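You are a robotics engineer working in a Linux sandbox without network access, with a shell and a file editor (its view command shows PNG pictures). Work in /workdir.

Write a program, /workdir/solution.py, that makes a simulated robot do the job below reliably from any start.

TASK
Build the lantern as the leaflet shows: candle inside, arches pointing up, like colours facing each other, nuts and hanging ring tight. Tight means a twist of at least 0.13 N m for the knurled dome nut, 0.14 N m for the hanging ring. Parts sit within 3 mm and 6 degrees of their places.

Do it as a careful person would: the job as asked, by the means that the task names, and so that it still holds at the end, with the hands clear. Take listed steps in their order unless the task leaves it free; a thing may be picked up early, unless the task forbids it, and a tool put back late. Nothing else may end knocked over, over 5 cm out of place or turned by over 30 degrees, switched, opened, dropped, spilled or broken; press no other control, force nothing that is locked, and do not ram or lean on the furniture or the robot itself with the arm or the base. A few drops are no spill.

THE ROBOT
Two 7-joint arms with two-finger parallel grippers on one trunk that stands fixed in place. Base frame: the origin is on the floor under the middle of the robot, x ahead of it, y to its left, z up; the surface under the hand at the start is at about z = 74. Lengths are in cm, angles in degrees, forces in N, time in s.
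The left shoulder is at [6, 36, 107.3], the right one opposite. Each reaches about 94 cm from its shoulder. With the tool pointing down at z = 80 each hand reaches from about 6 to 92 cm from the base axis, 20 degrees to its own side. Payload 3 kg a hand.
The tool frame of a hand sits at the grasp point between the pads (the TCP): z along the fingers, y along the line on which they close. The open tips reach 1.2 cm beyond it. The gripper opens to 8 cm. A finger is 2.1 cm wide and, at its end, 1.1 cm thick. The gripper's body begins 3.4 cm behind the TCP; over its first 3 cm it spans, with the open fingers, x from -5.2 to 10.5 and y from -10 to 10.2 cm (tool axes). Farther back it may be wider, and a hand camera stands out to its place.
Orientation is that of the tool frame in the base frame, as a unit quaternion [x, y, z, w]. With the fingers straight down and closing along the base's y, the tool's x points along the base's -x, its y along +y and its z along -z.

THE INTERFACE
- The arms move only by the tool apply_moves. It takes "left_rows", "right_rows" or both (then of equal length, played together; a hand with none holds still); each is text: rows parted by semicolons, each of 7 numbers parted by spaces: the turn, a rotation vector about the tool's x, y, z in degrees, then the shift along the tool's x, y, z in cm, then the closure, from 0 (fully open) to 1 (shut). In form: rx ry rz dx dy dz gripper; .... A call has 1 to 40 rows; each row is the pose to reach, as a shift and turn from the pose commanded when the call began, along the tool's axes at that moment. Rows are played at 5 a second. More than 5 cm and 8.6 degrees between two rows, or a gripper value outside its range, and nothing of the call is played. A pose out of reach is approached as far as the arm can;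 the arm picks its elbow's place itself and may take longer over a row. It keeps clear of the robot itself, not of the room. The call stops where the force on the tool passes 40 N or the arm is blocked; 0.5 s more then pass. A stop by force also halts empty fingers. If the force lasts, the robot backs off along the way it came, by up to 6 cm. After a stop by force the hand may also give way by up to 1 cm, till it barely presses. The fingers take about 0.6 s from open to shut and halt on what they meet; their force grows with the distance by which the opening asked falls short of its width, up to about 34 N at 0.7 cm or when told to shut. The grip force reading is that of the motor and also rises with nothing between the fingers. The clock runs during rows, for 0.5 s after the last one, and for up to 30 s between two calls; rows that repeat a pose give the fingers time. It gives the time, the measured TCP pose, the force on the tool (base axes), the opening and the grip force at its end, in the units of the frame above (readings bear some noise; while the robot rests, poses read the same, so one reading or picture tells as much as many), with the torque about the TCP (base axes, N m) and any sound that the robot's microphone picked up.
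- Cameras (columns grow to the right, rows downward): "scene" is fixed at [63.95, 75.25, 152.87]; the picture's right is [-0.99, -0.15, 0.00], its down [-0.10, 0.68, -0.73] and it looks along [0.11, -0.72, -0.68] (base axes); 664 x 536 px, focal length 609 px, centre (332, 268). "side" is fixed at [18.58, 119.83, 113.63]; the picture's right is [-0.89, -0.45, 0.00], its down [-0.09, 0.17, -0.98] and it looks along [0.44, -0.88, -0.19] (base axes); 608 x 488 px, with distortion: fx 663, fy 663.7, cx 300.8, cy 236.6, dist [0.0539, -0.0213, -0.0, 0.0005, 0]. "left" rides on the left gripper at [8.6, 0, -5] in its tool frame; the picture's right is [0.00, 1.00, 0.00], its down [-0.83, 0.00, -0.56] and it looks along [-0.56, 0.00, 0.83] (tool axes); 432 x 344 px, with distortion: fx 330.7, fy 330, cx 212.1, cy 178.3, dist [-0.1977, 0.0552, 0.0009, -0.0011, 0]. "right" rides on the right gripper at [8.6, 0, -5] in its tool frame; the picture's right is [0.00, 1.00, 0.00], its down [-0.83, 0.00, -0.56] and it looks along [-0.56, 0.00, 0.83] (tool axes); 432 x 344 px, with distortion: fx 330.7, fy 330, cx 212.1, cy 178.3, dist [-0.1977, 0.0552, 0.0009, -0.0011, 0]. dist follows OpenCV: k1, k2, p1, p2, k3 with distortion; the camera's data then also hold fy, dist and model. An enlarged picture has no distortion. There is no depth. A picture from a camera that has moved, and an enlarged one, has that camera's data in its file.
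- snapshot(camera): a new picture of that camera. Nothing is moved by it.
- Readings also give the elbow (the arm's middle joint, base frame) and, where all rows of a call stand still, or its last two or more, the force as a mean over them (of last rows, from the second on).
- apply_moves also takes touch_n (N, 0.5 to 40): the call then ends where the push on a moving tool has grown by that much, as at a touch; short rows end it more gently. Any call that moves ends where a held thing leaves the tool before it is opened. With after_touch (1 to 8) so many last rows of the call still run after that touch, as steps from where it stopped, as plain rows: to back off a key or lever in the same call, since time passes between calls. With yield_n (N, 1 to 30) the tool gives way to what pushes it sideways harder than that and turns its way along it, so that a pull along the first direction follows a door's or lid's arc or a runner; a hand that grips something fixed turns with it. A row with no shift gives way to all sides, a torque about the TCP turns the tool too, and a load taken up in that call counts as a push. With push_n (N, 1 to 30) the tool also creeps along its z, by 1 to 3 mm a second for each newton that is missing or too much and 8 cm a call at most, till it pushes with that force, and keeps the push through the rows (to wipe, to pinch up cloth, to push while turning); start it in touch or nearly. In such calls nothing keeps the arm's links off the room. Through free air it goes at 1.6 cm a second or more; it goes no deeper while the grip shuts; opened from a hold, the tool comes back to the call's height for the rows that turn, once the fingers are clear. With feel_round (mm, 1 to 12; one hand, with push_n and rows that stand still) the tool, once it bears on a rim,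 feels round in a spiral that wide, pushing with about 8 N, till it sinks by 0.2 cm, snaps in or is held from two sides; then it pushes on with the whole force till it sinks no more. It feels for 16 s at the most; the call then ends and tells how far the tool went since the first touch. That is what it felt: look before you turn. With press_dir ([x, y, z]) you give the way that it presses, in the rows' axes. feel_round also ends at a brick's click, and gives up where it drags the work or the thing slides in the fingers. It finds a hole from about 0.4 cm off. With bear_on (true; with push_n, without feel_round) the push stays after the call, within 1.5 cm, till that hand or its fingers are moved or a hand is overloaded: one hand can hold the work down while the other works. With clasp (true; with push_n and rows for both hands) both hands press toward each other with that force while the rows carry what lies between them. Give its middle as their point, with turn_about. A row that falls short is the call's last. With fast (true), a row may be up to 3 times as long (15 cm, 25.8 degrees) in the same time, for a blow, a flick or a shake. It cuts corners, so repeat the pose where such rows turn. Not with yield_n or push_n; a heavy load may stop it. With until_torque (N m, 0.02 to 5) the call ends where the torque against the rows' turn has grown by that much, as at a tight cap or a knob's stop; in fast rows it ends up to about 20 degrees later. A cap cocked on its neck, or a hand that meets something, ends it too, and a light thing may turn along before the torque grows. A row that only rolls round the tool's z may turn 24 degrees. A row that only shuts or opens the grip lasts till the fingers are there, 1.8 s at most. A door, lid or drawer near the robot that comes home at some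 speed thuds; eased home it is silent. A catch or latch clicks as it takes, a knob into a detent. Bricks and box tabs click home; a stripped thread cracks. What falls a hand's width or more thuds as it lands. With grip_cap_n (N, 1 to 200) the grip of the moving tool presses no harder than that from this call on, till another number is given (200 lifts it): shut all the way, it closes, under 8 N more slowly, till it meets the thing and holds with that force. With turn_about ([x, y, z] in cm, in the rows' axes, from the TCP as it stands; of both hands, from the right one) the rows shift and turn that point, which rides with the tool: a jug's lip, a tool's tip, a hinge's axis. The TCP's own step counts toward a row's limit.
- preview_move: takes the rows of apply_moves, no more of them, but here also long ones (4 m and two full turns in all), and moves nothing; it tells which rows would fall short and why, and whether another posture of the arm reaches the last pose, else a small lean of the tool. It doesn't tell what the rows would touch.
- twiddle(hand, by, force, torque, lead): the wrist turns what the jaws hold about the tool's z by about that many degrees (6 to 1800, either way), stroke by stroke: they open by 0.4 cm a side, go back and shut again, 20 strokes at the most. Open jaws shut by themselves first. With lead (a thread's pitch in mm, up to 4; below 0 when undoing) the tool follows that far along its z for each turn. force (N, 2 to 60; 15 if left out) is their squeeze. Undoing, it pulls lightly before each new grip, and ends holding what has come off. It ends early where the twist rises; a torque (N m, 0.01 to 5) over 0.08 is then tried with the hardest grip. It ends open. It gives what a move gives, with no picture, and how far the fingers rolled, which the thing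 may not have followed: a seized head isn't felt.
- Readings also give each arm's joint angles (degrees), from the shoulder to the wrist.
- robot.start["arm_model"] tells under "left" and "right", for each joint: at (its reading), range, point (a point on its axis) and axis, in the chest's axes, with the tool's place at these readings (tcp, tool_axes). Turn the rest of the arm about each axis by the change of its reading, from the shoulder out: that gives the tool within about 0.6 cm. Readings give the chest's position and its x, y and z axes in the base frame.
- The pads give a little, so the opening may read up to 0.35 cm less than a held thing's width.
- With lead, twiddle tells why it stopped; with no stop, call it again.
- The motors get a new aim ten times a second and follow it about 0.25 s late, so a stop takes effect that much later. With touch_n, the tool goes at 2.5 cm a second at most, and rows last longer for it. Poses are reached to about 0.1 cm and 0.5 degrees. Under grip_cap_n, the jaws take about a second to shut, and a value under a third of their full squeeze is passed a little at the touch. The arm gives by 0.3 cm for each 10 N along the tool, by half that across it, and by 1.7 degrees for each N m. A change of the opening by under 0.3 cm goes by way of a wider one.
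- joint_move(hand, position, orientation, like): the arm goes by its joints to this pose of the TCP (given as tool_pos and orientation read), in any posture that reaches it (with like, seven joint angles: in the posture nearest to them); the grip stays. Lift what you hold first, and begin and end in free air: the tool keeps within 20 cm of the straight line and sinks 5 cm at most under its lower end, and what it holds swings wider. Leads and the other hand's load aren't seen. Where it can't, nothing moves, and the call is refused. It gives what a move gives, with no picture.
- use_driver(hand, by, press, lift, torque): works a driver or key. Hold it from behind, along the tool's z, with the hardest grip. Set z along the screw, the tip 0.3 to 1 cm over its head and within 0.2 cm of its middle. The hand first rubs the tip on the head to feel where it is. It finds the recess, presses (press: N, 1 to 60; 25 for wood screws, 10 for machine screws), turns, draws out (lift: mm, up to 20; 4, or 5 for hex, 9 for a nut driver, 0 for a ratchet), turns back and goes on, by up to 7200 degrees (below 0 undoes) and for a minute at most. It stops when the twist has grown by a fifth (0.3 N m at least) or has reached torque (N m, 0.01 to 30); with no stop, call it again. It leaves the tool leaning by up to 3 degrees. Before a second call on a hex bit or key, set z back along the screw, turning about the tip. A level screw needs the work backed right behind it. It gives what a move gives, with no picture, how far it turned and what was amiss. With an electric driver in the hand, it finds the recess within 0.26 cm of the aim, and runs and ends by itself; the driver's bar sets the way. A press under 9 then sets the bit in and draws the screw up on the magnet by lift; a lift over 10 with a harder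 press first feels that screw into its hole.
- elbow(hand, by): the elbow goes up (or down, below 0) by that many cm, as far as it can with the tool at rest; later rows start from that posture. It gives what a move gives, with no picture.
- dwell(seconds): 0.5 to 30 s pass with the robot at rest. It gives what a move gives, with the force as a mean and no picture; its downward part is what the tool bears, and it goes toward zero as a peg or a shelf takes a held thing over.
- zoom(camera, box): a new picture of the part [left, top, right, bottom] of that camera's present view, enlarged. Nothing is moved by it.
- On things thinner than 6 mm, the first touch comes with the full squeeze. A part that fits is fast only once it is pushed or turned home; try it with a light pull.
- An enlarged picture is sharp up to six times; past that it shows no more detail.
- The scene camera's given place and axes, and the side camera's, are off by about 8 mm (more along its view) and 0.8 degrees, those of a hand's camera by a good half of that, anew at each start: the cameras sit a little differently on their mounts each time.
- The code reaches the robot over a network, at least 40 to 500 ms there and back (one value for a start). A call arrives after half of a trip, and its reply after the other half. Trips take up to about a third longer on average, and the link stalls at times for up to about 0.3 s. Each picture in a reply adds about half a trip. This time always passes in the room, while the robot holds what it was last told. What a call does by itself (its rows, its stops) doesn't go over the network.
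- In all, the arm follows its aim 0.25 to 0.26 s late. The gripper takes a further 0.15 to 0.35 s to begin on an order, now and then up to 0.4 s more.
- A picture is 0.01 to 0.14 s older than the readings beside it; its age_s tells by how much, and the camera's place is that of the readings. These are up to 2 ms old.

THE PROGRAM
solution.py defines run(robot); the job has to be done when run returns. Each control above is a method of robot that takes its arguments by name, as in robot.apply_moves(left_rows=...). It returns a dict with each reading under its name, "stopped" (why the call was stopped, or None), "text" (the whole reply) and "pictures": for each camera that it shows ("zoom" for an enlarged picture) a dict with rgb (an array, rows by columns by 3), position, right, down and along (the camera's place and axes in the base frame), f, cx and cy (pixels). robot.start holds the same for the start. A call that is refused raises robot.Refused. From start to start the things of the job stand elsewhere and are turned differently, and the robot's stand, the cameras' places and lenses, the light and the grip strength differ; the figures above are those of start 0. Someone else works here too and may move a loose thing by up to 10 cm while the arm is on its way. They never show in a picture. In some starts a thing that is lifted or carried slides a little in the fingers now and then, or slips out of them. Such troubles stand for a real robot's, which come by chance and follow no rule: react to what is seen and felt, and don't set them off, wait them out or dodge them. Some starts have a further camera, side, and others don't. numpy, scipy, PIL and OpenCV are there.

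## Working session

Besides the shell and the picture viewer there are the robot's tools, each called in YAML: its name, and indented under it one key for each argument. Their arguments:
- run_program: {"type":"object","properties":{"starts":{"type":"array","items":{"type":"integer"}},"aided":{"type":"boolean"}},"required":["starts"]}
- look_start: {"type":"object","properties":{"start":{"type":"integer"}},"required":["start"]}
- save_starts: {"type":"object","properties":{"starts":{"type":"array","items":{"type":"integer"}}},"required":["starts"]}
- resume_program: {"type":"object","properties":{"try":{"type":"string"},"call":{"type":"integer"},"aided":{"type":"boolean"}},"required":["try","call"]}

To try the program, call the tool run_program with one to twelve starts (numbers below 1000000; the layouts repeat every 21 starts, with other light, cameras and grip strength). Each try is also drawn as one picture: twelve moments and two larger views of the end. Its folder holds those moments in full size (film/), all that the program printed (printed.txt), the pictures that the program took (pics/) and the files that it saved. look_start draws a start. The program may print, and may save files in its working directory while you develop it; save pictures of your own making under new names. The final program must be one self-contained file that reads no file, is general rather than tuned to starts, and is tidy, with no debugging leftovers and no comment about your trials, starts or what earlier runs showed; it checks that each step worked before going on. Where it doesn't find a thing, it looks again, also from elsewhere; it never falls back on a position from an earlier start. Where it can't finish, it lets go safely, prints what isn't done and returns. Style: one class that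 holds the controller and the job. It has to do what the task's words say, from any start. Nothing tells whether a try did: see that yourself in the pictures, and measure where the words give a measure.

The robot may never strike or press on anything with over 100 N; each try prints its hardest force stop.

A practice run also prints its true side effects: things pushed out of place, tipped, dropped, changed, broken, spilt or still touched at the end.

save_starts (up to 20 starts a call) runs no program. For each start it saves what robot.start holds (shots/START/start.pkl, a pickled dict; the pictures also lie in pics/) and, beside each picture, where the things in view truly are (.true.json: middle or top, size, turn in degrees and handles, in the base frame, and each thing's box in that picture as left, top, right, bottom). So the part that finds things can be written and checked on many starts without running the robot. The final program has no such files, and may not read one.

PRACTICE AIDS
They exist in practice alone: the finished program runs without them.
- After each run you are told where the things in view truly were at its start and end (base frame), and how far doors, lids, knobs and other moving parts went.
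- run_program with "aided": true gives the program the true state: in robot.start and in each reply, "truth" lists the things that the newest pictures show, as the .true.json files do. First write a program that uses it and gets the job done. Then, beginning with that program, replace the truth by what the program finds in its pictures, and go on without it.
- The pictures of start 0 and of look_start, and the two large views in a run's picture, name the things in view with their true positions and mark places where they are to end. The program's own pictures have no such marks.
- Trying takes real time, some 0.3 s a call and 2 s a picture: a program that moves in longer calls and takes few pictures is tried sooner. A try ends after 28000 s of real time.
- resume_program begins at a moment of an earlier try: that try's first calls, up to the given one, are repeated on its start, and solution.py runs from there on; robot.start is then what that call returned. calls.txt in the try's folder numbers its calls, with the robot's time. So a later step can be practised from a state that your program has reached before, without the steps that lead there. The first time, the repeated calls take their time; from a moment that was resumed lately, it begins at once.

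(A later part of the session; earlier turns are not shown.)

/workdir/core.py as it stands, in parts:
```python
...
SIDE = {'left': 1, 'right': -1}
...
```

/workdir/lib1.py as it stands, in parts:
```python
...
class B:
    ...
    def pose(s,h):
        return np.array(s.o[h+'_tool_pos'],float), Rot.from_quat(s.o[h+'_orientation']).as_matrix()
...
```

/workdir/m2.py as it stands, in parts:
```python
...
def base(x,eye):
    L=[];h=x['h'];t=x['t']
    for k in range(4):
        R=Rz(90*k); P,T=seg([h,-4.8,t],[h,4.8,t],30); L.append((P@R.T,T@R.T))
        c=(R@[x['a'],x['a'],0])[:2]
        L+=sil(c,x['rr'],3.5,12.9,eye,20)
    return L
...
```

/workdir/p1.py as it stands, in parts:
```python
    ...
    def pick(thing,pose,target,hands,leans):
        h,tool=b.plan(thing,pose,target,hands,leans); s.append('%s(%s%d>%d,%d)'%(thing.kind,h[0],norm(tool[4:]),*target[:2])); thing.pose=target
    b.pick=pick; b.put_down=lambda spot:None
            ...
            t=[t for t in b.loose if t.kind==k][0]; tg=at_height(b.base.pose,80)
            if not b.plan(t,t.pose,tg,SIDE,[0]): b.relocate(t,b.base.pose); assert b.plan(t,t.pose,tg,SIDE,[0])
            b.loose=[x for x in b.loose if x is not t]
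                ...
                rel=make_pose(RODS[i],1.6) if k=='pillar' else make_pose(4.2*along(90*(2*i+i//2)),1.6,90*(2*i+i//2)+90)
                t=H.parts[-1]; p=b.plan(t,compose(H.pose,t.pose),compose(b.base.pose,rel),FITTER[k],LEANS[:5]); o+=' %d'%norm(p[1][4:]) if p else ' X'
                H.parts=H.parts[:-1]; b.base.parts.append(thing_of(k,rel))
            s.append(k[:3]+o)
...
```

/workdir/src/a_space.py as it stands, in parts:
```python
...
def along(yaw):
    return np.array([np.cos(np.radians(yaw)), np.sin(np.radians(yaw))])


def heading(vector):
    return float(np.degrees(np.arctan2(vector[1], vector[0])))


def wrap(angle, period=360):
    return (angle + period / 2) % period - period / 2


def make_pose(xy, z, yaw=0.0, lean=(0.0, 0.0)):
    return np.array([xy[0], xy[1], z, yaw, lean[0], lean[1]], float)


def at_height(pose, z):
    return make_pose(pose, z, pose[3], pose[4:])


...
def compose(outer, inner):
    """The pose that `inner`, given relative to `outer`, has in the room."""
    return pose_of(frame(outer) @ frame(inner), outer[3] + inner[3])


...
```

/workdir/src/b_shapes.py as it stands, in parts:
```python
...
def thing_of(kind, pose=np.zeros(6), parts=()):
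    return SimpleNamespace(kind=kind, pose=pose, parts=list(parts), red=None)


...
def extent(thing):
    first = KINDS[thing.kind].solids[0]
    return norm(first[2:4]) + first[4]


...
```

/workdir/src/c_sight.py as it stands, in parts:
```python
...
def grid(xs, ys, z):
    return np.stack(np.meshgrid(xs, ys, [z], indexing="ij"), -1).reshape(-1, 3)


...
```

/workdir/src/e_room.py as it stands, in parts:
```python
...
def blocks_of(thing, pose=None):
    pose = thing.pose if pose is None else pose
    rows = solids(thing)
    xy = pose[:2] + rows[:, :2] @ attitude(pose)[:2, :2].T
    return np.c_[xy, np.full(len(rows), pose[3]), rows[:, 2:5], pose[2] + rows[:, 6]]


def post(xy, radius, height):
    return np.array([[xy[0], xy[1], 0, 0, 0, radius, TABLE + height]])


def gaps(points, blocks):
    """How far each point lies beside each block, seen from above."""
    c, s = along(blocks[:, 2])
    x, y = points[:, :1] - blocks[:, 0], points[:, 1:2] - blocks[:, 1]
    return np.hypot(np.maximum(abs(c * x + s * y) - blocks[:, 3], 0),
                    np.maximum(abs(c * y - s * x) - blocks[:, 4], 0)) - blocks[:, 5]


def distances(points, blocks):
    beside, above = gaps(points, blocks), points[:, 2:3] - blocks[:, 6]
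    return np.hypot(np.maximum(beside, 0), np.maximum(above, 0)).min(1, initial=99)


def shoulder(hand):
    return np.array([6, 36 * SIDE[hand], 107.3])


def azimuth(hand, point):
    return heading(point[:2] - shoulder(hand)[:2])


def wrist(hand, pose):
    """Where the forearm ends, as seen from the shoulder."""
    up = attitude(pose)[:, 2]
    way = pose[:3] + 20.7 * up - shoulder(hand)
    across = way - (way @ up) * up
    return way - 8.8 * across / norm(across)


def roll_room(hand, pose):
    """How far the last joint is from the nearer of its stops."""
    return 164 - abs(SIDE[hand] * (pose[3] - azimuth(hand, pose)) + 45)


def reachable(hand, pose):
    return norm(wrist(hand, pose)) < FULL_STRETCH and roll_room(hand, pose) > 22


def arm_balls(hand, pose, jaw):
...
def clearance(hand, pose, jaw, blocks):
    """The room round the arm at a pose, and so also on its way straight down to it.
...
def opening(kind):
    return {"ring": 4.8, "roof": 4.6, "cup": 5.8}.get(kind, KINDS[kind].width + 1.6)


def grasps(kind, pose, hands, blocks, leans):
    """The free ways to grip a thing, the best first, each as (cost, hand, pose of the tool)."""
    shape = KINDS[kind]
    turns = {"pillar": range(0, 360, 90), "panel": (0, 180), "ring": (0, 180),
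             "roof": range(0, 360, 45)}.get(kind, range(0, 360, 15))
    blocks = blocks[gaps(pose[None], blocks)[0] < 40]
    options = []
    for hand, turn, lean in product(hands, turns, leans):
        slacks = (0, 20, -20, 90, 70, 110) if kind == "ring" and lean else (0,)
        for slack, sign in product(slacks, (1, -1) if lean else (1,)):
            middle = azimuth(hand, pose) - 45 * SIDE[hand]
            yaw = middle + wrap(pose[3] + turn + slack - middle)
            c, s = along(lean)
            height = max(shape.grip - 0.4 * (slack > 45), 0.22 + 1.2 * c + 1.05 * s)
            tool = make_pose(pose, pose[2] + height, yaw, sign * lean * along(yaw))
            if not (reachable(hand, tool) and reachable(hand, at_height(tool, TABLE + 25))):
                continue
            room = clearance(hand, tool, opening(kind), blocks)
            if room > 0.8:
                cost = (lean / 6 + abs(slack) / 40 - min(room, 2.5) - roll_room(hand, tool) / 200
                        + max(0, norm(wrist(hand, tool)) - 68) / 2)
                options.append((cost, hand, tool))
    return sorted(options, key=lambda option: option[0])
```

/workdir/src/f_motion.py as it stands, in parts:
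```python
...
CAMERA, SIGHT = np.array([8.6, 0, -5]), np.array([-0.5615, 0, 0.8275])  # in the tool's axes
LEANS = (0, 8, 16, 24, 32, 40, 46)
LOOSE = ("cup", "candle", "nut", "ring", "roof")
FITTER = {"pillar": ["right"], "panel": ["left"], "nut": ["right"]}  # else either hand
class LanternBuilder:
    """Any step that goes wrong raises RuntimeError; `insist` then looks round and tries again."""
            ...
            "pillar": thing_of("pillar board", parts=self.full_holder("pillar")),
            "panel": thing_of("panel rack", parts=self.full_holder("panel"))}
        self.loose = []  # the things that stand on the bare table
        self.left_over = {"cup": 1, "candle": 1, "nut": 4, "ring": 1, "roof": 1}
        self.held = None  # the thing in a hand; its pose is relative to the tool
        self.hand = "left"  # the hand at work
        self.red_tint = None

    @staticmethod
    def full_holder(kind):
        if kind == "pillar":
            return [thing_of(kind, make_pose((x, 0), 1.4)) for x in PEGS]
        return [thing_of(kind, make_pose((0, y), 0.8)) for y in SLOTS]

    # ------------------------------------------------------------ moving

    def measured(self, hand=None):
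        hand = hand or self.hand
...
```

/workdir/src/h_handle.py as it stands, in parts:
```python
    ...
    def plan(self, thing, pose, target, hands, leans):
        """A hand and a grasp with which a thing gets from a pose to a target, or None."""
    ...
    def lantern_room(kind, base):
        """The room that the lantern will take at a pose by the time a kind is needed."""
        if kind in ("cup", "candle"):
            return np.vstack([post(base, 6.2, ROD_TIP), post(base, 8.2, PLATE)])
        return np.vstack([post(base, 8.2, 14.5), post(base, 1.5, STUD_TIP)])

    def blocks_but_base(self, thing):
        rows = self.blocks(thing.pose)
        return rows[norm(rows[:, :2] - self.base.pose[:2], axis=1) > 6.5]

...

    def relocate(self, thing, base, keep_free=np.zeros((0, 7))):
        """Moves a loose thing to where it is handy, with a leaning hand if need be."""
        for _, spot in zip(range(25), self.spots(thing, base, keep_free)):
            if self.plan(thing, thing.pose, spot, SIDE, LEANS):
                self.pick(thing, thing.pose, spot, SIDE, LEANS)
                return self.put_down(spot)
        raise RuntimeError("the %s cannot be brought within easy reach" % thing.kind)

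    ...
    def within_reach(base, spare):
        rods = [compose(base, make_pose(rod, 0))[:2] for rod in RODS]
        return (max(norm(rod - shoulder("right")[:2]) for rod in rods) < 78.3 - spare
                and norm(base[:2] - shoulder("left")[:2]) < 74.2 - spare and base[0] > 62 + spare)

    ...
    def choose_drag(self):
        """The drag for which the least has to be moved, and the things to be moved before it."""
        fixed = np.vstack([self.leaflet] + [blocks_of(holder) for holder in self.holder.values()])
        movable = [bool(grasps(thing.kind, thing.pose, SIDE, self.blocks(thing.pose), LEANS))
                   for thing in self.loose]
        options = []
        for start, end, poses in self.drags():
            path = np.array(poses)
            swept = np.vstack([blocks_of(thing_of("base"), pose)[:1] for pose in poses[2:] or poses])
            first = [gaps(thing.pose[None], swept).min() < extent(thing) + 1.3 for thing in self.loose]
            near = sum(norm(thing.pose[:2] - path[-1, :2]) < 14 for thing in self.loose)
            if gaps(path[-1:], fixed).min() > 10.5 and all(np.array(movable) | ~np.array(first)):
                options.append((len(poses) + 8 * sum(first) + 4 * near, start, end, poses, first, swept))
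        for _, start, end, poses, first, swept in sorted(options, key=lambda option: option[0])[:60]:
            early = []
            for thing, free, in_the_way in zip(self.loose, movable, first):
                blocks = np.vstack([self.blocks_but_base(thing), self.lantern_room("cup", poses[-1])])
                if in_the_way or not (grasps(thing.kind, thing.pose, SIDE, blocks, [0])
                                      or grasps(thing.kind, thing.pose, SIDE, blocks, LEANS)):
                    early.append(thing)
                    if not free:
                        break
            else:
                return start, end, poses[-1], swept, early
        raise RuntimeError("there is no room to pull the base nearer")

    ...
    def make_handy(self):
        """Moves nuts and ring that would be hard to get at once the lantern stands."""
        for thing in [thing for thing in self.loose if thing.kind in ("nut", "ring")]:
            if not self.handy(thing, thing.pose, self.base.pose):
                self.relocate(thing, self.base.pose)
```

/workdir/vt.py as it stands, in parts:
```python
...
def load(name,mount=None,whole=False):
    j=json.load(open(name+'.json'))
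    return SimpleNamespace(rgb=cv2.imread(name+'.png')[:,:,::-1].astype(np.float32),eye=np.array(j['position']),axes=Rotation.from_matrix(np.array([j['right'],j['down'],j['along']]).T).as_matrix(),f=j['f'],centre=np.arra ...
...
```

```bash
cd /workdir; cat > p3.py <<'E'
from vt import *
W=pickle.load(open('found.pkl','rb'))
class R: pass
for n in (0,5,12,15,17,19):
    r=R(); r.start=pickle.load(open('shots/%d/start.pkl'%n,'rb')); b=LanternBuilder(r); things,b.leaflet=W[n]
    b.base=things[0]; b.holder={'pillar':things[2],'panel':things[3]}; b.loose=[things[1]]+things[4:]
    t=[t for t in b.loose if t.kind=='ring'][0]; pose=t.pose
    print('==',n,pose[[0,1,3]],b.base.pose[[0,1,3]])
    for label,blocks in (('now',b.blocks(pose)),('nobase',b.blocks_but_base(t))):
      out=[]
      for hand,turn,lean,sign,height in product(SIDE,range(0,360,10),range(8,50,4),(1,-1),(3.5,)):
        middle = azimuth(hand, pose) - 45 * SIDE[hand]
        yaw = middle + wrap(pose[3] + turn - middle)
        tool = make_pose(pose, pose[2] + height, yaw, sign * lean * along(yaw))
        if not (reachable(hand, tool) and reachable(hand, at_height(tool, TABLE + 25))): continue
        balls=arm_balls(hand,tool,4.8); room=distances(balls,blocks)-balls[:,3]
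        out.append((round(clearance(hand,tool,4.8,blocks),1),hand[0],turn,round(yaw),sign*lean,int(room.argmin())))
      out.sort(reverse=True); print(label,out[:6])
E
python3 p3.py; cat lib1.py | head -60
```

```text
== 0 [ 86.6   0.4 105. ] [70.6   2.2  14.73]
now [(np.float64(-3.1), 'r', 280, 25, 48, 25), (np.float64(-3.1), 'r', 100, 205, -48, 25), (np.float64(-3.1), 'l', 230, -25, 36, 25), (np.float64(-3.1), 'l', 50, -205, -36, 25), (np.float64(-3.2), 'r', 290, 35, 48, 25), (np.float64(-3.2), 'l', 250, -5, 40, 25)]
nobase [(np.float64(1.0), 'r', 100, 205, -40, 14), (np.float64(0.9), 'r', 100, 205, -44, 14), (np.float64(0.8), 'r', 100, 205, -48, 14), (np.float64(0.7), 'l', 230, -25, 36, 9), (np.float64(0.4), 'r', 280, 25, 40, 13), (np.float64(0.4), 'l', 220, -35, 40, 19)]
== 5 [87.   4.8 60. ] [72.6   1.4  14.73]
now [(np.float64(-0.9), 'l', 110, -190, -28, 26), (np.float64(-1.1), 'l', 270, -30, 28, 26), (np.float64(-1.2), 'l', 280, -20, 28, 26), (np.float64(-1.2), 'l', 100, -200, -28, 26), (np.float64(-1.3), 'l', 240, -60, 40, 8), (np.float64(-1.5), 'l', 240, -60, 44, 8)]
nobase [(np.float64(1.0), 'l', 270, -30, 28, 9), (np.float64(0.8), 'l', 290, -10, 28, 9), (np.float64(0.8), 'l', 280, -20, 28, 9), (np.float64(0.8), 'l', 260, -40, 32, 12), (np.float64(0.6), 'l', 270, -30, 32, 9), (np.float64(0.5), 'l', 300, 0, 32, 9)]
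== 12 [ 89.2   8.  105. ] [76.2  -0.6  33.15]
now [(np.float64(0.5), 'l', 60, -195, -40, 21), (np.float64(0.4), 'l', 60, -195, -36, 16), (np.float64(0.3), 'l', 50, -205, -36, 9), (np.float64(0.1), 'l', 60, -195, -44, 9), (np.float64(-0.1), 'l', 240, -15, 40, 19), (np.float64(-0.1), 'l', 240, -15, 36, 19)]
nobase [(np.float64(3.9), 'l', 50, -205, -36, 18), (np.float64(3.7), 'l', 60, -195, -36, 8), (np.float64(3.4), 'l', 70, -185, -36, 8), (np.float64(3.4), 'l', 50, -205, -40, 18), (np.float64(3.3), 'l', 60, -195, -40, 8), (np.float64(3.1), 'l', 70, -185, -40, 8)]
== 15 [87.6  4.2 90. ] [75.    1.8  25.78]
now [(np.float64(-2.1), 'l', 230, -40, 48, 26), (np.float64(-2.4), 'l', 220, -50, 40, 26), (np.float64(-2.5), 'l', 220, -50, 48, 26), (np.float64(-2.5), 'l', 90, -180, -36, 9), (np.float64(-2.6), 'l', 230, -40, 44, 26), (np.float64(-2.6), 'l', 230, -40, 36, 26)]
nobase [(np.float64(4.1), 'l', 90, -180, -36, 0), (np.float64(4.1), 'l', 80, -190, -36, 4), (np.float64(4.1), 'l', 70, -200, -36, 4), (np.float64(3.8), 'l', 70, -200, -32, 4), (np.float64(3.6), 'l', 90, -180, -40, 0), (np.float64(3.6), 'l', 80, -190, -40, 4)]
== 17 [ 85.6   7.8 120. ] [71.8  -0.2  81.02]
now [(np.float64(0.2), 'l', 180, -60, 28, 8), (np.float64(0.1), 'l', 50, -190, -20, 3), (np.float64(-0.0), 'l', 180, -60, 32, 19), (np.float64(-0.1), 'l', 230, -10, 20, 8), (np.float64(-0.1), 'l', 180, -60, 24, 8), (np.float64(-0.1), 'l', 170, -70, 32, 19)]
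nobase [(np.float64(2.6), 'l', 200, -40, 24, 5), (np.float64(2.6), 'l', 200, -40, 20, 5), (np.float64(2.5), 'l', 200, -40, 28, 5), (np.float64(2.3), 'l', 190, -50, 20, 5), (np.float64(2.2), 'l', 190, -50, 24, 5), (np.float64(2.0), 'l', 200, -40, 32, 5)]
== 19 [ 88.2   4.2 120. ] [75.4   3.    7.37]
now [(np.float64(-2.5), 'l', 200, -40, 48, 21), (np.float64(-2.5), 'l', 60, -180, -44, 25), (np.float64(-2.6), 'l', 200, -40, 44, 25), (np.float64(-2.7), 'l', 200, -40, 40, 25), (np.float64(-2.8), 'l', 60, -180, -48, 9), (np.float64(-2.9), 'l', 240, 0, 44, 8)]
nobase [(np.float64(0.4), 'l', 200, -40, 40, 9), (np.float64(0.2), 'l', 210, -30, 40, 9), (np.float64(0.1), 'l', 230, -10, 40, 9), (np.float64(0.0), 'l', 220, -20, 40, 9), (np.float64(-0.2), 'l', 60, -180, -44, 8), (np.float64(-0.4), 'l', 240, 0, 44, 9)]
import numpy as np, cv2, json, pickle
from scipy.spatial.transform import Rotation as Rot
DOWN=np.array([[-1.,0,0],[0,1,0],[0,0,-1]])
def Rz(a): return Rot.from_euler('z',a,degrees=True).as_matrix()
def Ry(a): return Rot.from_euler('y',a,degrees=True).as_matrix()
def Rx(a): return Rot.from_euler('x',a,degrees=True).as_matrix()
def att(yaw,pitch=0,roll=0): return Rz(yaw)@Ry(-pitch)@Rx(roll)@DOWN
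np.set_printoptions(precision=2,suppress=True,linewidth=160)
class B:
    def __init__(s,robot):
        s.n=0; s.maxn=400; s.r=robot; s.o=dict(robot.start); s.g={'left':0.,'right':0.}
        s.cmd={}
        for h in s.g:
            p,R=s.pose(h); M=R@DOWN.T
            y,pi,ro=Rot.from_matrix(M).as_euler('ZYX',degrees=True)
            az=np.degrees(np.arctan2(p[1]-(36 if h=='left' else -36),p[0]-6)); j7=s.o[h+'_joint angles'][6]
            est=az+(j7 if h=='left' else -j7); y+=360*round((est-y)/360)
            s.cmd[h]=(p,np.array([y,-pi,ro]))
            s.g[h]=1. if s.o[h+'_finger_force']>3 else 1-s.o[h+'_width']/8 if s.o[h+'_width']<7.9 else 0.
    def upd(s,o):
        s.o.update(o); return o
    def pose(s,h):
        return np.array(s.o[h+'_tool_pos'],float), Rot.from_quat(s.o[h+'_orientation']).as_matrix()
    def rows(s,h,L,**kw):
        p0,a0=s.cmd[h]; R0=att(*a0); rows=[]
        s.n+=1
        if s.n>s.maxn: raise RuntimeError('call guard')
        for p,a,w in L: rows.append(list(Rot.from_matrix(R0.T@att(*a)).as_rotvec(degrees=True))+list(R0.T@(np.array(p)-p0))+[1-w/8])
        o=s.upd(s.r.apply_moves(**{h+'_rows':'; '.join(' '.join('%.4f'%v for v in r) for r in rows)},**kw))
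        s.cmd[h]=(np.array(p,float),np.array(a,float)); s.g[h]=1-w/8
        if o['stopped'] or 'push_n' in kw or 'yield_n' in kw or 'out of reach' in o['text']: s.sync(h)
        return o
    def sync(s,h):
        p,R=s.pose(h); y,pi,ro=Rot.from_matrix(R@DOWN.T).as_euler('ZYX',degrees=True)
        az=np.degrees(np.arctan2(p[1]-(36 if h=='left' else -36),p[0]-6)); j7=s.o[h+'_joint angles'][6]
        y+=360*round((az+(j7 if h=='left' else -j7)-y)/360); s.cmd[h]=(p,np.array([y,-pi,ro]))
    def go(s,h,p=None,a=None,w=None,step=4.0,ang=7.5,hold=0,d=None,**kw):
        p0,a0=s.cmd[h]; R0=att(*a0)
        p=p0 if p is None else np.array(p,float)
        if d is not None: p=p+d
        a=a0 if a is None else np.array((list(np.atleast_1d(a))+[0,0])[:3],float)
        if w is not None: s.g[h]=1-w/8
        n=int(max(1,np.ceil(np.linalg.norm(p-p0)/step),np.ceil(np.linalg.norm(a-a0)/ang)))
        if n+hold>40 or abs(a-a0).max()>170:
            o=s.go(h,(p+p0)/2,(a+a0)/2,step=step,ang=ang,**kw)
            return o if o['stopped'] or 'out of reach' in o['text'] else s.go(h,p,a,step=step,ang=ang,hold=hold,**kw)
        s.n+=1
        if s.n>s.maxn: raise RuntimeError('call guard')
        rows=[list(Rot.from_matrix(R0.T@att(*(a0+(a-a0)*k/n))).as_rotvec(degrees=True))+list(R0.T@(p-p0)*k/n)+[s.g[h]] for k in range(1,n+1)]
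        rows+= [rows[-1]]*hold
        t='; '.join(' '.join('%.4f'%v for v in r) for r in rows)
        o=s.upd(s.r.apply_moves(**{h+'_rows':t},**kw))
        s.cmd[h]=(p,a)
        if o['stopped'] or 'push_n' in kw or 'yield_n' in kw: s.sync(h)
        elif 'out of reach' in o['text']: s.sync(h); print('OUT OF REACH',p,a)
        return o
    def say(s,h,tag=''):
        p,R=s.pose(h); c,a=s.cmd[h]; o=s.o
        extra=[l for l in o['text'].split('\n') if not l.startswith(('left_','right_','chest','time_s','left joints','right joints'))]
        print('%-10s t%.0f'%(tag,o['time_s']),p,'e',p-c,Rot.from_matrix(R@att(*a).T).as_rotvec(degrees=True),'F',o[h+'_ft_force'],'T',o[h+'_wrist_torque'],'w',o[h+'_width'],o[h+'_finger_force'],'a%.1f'%a[0],*[e[:70] for e in extra])
```

```bash
cd /workdir; python3 - <<'E'
import re
p='src/e_room.py'; s=open(p).read()
a=s.index('def grasps(')
s=s[:a]+'''def grasps(kind, pose, hands, blocks, leans):
    """The free ways to grip a thing, the best first, each as (cost, hand, pose of the tool).
    An upright hand takes the ring flat; a leaning one takes it as it can."""
    blocks = blocks[gaps(pose[None], blocks)[0] < 40]
    options = []
    for hand, lean in product(hands, leans):
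        pitch = {"pillar": 90, "panel": 180, "roof": 45, "ring": 10 if lean else 180}.get(kind, 15)
        middle, (c, s) = azimuth(hand, pose) - 45 * SIDE[hand], along(lean)
        for turn, sign in product(range(0, 360, pitch), (1, -1) if lean else (1,)):
            yaw = middle + wrap(pose[3] + turn - middle)
            askew = abs(wrap(turn, 180)) * (kind == "ring")
            height = max(KINDS[kind].grip - 0.3 * (askew > 25), 0.22 + 1.2 * c + 1.05 * s)
            tool = make_pose(pose, pose[2] + height, yaw, sign * lean * along(yaw))
            if not (reachable(hand, tool) and reachable(hand, at_height(tool, TABLE + 25))):
                continue
            room = clearance(hand, tool, opening(kind), blocks)
            if room > 0.8:
                cost = (lean / 6 + min(askew, 115 - askew) / 20 - min(room, 2.5)
                        - roll_room(hand, tool) / 200 + max(0, norm(wrist(hand, tool)) - 68) / 2)
                options.append((cost, hand, tool))
    return sorted(options, key=lambda option: option[0])


'''
open(p,'w').write(s)
p='src/f_motion.py'; s=open(p).read()
s=s.replace("LEANS = (0, 8, 16, 24, 32, 40, 46)","LEANS = (0, 7, 14, 21, 28, 34, 40)")
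open(p,'w').write(s)
p='src/h_handle.py'; s=open(p).read()
a=s.index('    @staticmethod\n    def lantern_room'); b=s.index('    def relocate(')
s=s[:a]+'''    def blocks_later(self, thing, base, built):
        """What will stand round a thing once the base is at a pose, bare or built upon."""
        first = LOOSE[:min(2, LOOSE.index(thing.kind))]
        others = [other for other in self.loose if other is not thing and other.kind not in first]
        lantern = [post(base, 8.2, 14.5), post(base, 1.5, STUD_TIP)] if built else [
            blocks_of(thing_of("base"), base) + [0, 0, 0, 0, 0, 0.6, 0]]
        return np.vstack([self.leaflet] + lantern
                         + [blocks_of(other) for other in [*self.holder.values(), *others]])

    def handy(self, thing, pose, base, spare):
        """Whether a thing at a pose can be gripped from straight above when it is needed."""
        blocks = self.blocks_later(thing, base, thing.kind not in ("cup", "candle"))
        return any(all(grasps(thing.kind, pose + np.r_[out * along(azimuth(hand, pose)), 0, 0, 0, 0],
                              [hand], blocks, [0]) for out in (spare, 0))
                   for hand in FITTER.get(thing.kind, SIDE))

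    def spots(self, thing, base, keep_free):
        """Free places on the table where a thing is handy, the nearest first."""
        places = grid(np.arange(59, 80, 2.0), np.arange(-44, 45, 2.0), TABLE)
        blocks = np.vstack([self.blocks(thing.pose), keep_free, post(base, 11, 0)])
        places = places[gaps(places, blocks).min(1) > extent(thing) + 3]
        for place in sorted(places, key=lambda place: norm(place[:2] - thing.pose[:2])):
            spot = make_pose(place, TABLE, heading(place[:2] - base[:2]))
            if self.handy(thing, spot, base, 3):
                yield spot

'''+s[b:]
s=s.replace('''                blocks = np.vstack([self.blocks_but_base(thing), self.lantern_room("cup", poses[-1])])
''','''                blocks = self.blocks_later(thing, poses[-1], False)
''')
s=s.replace("if not self.handy(thing, thing.pose, self.base.pose):","if not self.handy(thing, thing.pose, self.base.pose, 0.8):")
open(p,'w').write(s)
s=open('p1.py').read()
s=s.replace("assert b.plan(t,t.pose,tg,SIDE,[0])","s.append('' if b.plan(t,t.pose,tg,SIDE,[0]) else 'NO'+k)")
s=s.replace("s.append('%s(%s%d>%d,%d)'%(thing.kind,h[0],norm(tool[4:]),*target[:2]))","s.append('%s(%s%d/%d>%d,%d)'%(thing.kind,h[0],norm(tool[4:]),abs(wrap(tool[3]-pose[3],180)) if thing.kind=='ring' else 0,*target[:2]))")
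s=s.replace("t=H.parts[-1]; p=b.plan(t,compose(H.pose,t.pose),compose(b.base.pose,rel),FITTER[k],LEANS[:5]); o+=' %d'%norm(p[1][4:]) if p else ' X'\n                H.parts=H.parts[:-1];",
"ps=[(b.plan(t,compose(H.pose,t.pose),compose(b.base.pose,rel),FITTER[k],LEANS),t) for t in H.parts]; p,t=min(ps,key=lambda x:norm(x[0][1][4:]) if x[0] else 99); o+=' %d'%norm(p[1][4:]) if p else ' X'\n                H.parts=[x for x in H.parts if x is not t];")
open('p1.py','w').write(s)
E
(python3 p1.py 0 1 2 3 4 5 6 7 8 9 10 > /tmp/a.txt 2>&1 &  python3 p1.py 11 12 13 14 15 16 17 18 19 20 > /tmp/b.txt 2>&1; wait); cat /tmp/a.txt /tmp/b.txt
```

```text
0 FAIL there is no room to pull the base nearer 20s
1 cup(l0/0>61,24) candle(r0/0>71,-10) DRAG[63.  7.] nut(r0/0>69,-8) ring(l20/79>59,34) pil 0 7 14 14 pan 0 0 0 0 8s
2 cup(l0/0>63,20) nut(l14/0>69,-12) DRAG[66.  3.] candle(l14/0>77,16) ring(l28/0>75,-16) pil 6 7 14 X pan 0 0 0 0 9s
3 cup(l0/0>63,-12) DRAG[66.  4.] candle(l13/0>69,20) nut(r6/0>79,-16) ring(l14/80>67,-12) pil 0 0 14 27 pan 0 0 0 0 7s
4 nut(r0/0>67,-18) nut(r0/0>61,-20) nut(r0/0>63,14) DRAG[67. -2.] ring(l21/20>59,20) pil 0 0 7 14 pan 0 0 0 0 10s
5 nut(r0/0>59,-20) DRAG[64. -4.] candle(l7/0>77,12) nut(r0/0>73,-18) nut(r7/0>63,-26) ring(l28/80>77,10) pil 7 7 7 14 pan 0 0 0 0 16s
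6 nut(r0/0>63,-18) nut(l0/0>61,16) ring(l0/0>69,18) DRAG[68.  1.] cup(l7/0>59,22) nut(r0/0>59,-14) pil 0 0 0 0 pan 0 0 0 0 11s
7 nut(l0/0>59,18) DRAG[64. -3.] nut(r0/0>67,-24) ring(l21/89>77,10) pil 7 7 7 7 pan 0 0 0 0 8s
8 candle(l0/0>71,18) DRAG[67.  3.] nut(r0/0>71,-16) nut(r0/0>65,-14) nut(r0/0>59,-16) pil 0 0 0 0 pan 0 0 0 0 8s
9 DRAG[67.  3.] cup(r6/0>61,18) candle(l21/0>65,18) ring(l6/19>61,20) pil 0 0 14 21 pan 0 0 0 0 9s
10 DRAG[67.  1.] cup(l7/0>61,16) candle(l7/0>77,14) nut(r0/0>69,-18) nut(r0/0>59,-20) ring(l0/0>79,16) pil 0 0 0 0 pan 0 0 0 0 9s
11 DRAG[65.  3.] nut(r21/0>71,-20) nut(r0/0>59,-16) ring(l14/80>67,44) pil 0 7 7 14 pan 0 0 0 0 7s
12 nut(r14/0>65,-20) nut(r0/0>73,-34) nut(r0/0>59,-40) DRAG[65. -4.] nut(l13/0>59,10) ring(l40/50>77,10) pil 0 0 0 7 pan 0 0 0 0 22s
13 DRAG[66.  2.] candle(l14/0>75,16) nut(r0/0>65,-14) ring(l7/0>71,18) pil 0 0 0 0 pan 0 0 0 7 6s
14 cup(l0/0>77,16) candle(l14/0>67,-14) DRAG[66.  2.] nut(r14/0>73,-14) nut(r0/0>67,-14) nut(r14/0>73,-20) ring(l14/20>77,42) pil 0 7 14 14 pan 0 0 0 0 13s
15 FAIL there is no room to pull the base nearer 11s
16 cup(l0/0>59,14) DRAG[68. -0.] nut(r0/0>71,-20) nut(r14/0>67,-16) nut(r0/0>59,-18) nut(r0/0>73,-30) ring(l0/0>71,16) pil 0 0 0 0 pan 0 0 0 0 12s
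17 cup(l0/0>61,20) DRAG[65.  4.] candle(l28/0>75,-8) nut(r21/0>59,-18) nut(r0/0>65,-18) ring(l21/9>77,-10) pil 0 0 0 0 pan 0 0 0 0 10s
18 candle(l0/0>61,-14) ring(l14/30>67,-18) DRAG[65.  1.] cup(l6/0>73,16) nut(r7/0>59,-18) nut(r21/0>59,-24) nut(r0/0>77,-12) pil 0 6 14 21 pan 0 0 0 0 15s
19 nut(r0/0>59,8) nut(r0/0>61,-24) nut(r0/0>77,-36) DRAG[64. -7.] candle(l14/0>79,16) nut(r0/0>69,-24) ring(l40/40>77,10) pil 0 0 0 14 pan 0 0 0 7 17s
20 nut(l7/0>63,-16) DRAG[66.  1.] nut(r7/0>75,-12) nut(r0/0>69,-16) ring(l21/30>79,16) pil 0 7 21 X pan 0 0 0 0 7s
```

```bash
cd /workdir; cat > p3.py <<'E'
from vt import *
import vt
W=pickle.load(open('found.pkl','rb'))
class R: pass
def mk(n):
    r=R(); r.start=pickle.load(open('shots/%d/start.pkl'%n,'rb')); b=LanternBuilder(r); things,b.leaflet=W[n]
    b.base=things[0]; b.holder={'pillar':things[2],'panel':things[3]}; b.loose=[things[1]]+things[4:]
    return b
for n in (0,15):
    b=mk(n); t=[t for t in b.loose if t.kind=='ring'][0]; pose=t.pose
    print('==',n,pose[[0,1,3]],b.base.pose[[0,1,3]],[x.pose[:2] for x in b.loose])
    for y in range(10,-15,-3):
        print(y,*['%10s'%((lambda g:'%s%d'%(g[0][1][0],norm(g[0][2][4:])) if g else '-')(grasps('ring',pose,SIDE,b.blocks_later(t,make_pose((x,y),74,b.base.pose[3]),False),LEANS[3:]))+('*' if b.within_reach(make_pose((x,y),74,b.base.pose[3]),.5) else '')) for x in (61,63,65,67)])
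for n in (2,20):
    b=mk(n); H=b.holder['pillar']; print(n,H.pose,b.leaflet[abs(b.leaflet[:,1]-H.pose[1])<14][::6,:2].T-[[10.3],[0]])
    for t in H.parts:
        p=compose(H.pose,t.pose); H0=H.parts; H.parts=[t]; blocks=b.blocks(p); H.parts=H0; out=[]
        for turn,lean,sign in product(range(0,360,90),LEANS,(1,-1)):
            middle = azimuth('right', p) +45; yaw = middle + wrap(p[3] + turn - middle); tool=make_pose(p,p[2]+9.6,yaw,sign*lean*along(yaw))
            if reachable('right',tool) and reachable('right',at_height(tool,99)):
                balls=arm_balls('right',tool,3.4); room=distances(balls,blocks)-balls[:,3]; out.append((round(float(clearance('right',tool,3.4,blocks)),1),round(yaw),sign*lean,int(room.argmin())))
        print(p[:4],round(norm(p[:2]-shoulder('right')[:2]),1),sorted(out,reverse=True)[:5])
E
python3 p3.py
```

```text
== 0 [ 86.6   0.4 105. ] [70.6   2.2  14.73] [array([ 63.8, -33.4]), array([63.8, 14.2]), array([81.4,  9. ]), array([ 64.2, -21.6]), array([ 71.6, -24.6]), array([ 61. , -12.8]), array([ 65.4, -10.2]), array([86.6,  0.4])]
10          -          -          -          -
7          -         -*          -          -
4          -         -*         -*          -
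1          -         -*         -*         -*
-2          -         -*         -*         -*
-5          -         -*         -*         -*
-8          -         -*         -*          -
-11          -          -        l40        l40
-14        l40        l40        l40        l40
== 15 [87.6  4.2 90. ] [75.    1.8  25.78] [array([ 65. , -31.8]), array([62.4,  2.2]), array([68.6, 14.2]), array([ 76.4, -13. ]), array([ 64.8, -12.2]), array([57.6, -7.2]), array([ 72. , -15.8]), array([87.6,  4.2])]
10          -          -          -          -
7          -         -*          -          -
4          -         -*         -*         -*
1          -         -*         -*         -*
-2          -         -*         -*         -*
-5          -         -*         -*         -*
-8        l34       l34*         -*          -
-11        l34        l34        l34        l34
-14        l34        l34        l34        l34
2 [ 87.   -27.4   74.   115.64   0.     0.  ] []
[ 90.37 -34.43  75.4  115.64] 84.4 [(3.1, 26, 34, 2), (3.1, 26, 28, 2), (3.1, 26, 21, 2), (3.0, 26, 40, 3)]
[ 88.12 -29.74  75.4  115.64] 82.4 [(2.6, 26, 34, 2), (2.6, 26, 28, 2), (2.6, 26, 21, 2), (2.6, 26, 14, 2), (2.5, 26, 40, 7)]
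[ 85.88 -25.06  75.4  115.64] 80.6 [(3.5, -64, 21, 11), (2.9, -64, 28, 11), (2.7, 26, 7, 6), (2.6, 26, 34, 6), (2.6, 26, 28, 6)]
[ 83.63 -20.37  75.4  115.64] 79.2 [(7.0, 116, -34, 4), (6.7, 116, -28, 4), (6.6, 116, -40, 4), (6.3, 116, -21, 0), (6.0, 116, -14, 4)]
20 [ 85.8  -21.4   74.    55.19   0.     0.  ] []
[ 81.35 -27.8   75.4   55.19] 75.8 [(7.2, 55, 40, 1), (6.9, 55, 34, 1), (6.4, 55, 28, 1), (5.9, 55, 21, 1), (5.3, 55, 14, 5)]
[ 84.32 -23.53  75.4   55.19] 79.3 [(4.6, 55, 7, 1), (4.1, 55, 14, 11), (3.5, 55, 21, 11), (2.9, 55, 28, 11), (2.7, 145, -7, 6)]
[ 87.28 -19.27  75.4   55.19] 83.0 [(2.6, 145, -21, 6), (2.6, 145, -28, 2), (2.6, 145, -34, 2), (2.6, -35, 34, 6), (2.6, -35, 28, 6)]
[ 90.25 -15.    75.4   55.19] 86.8 [(3.0, 145, -40, 3), (2.5, -35, 40, 7), (-1.6, 55, 34, 19), (-2.0, 55, 40, 19)]
```

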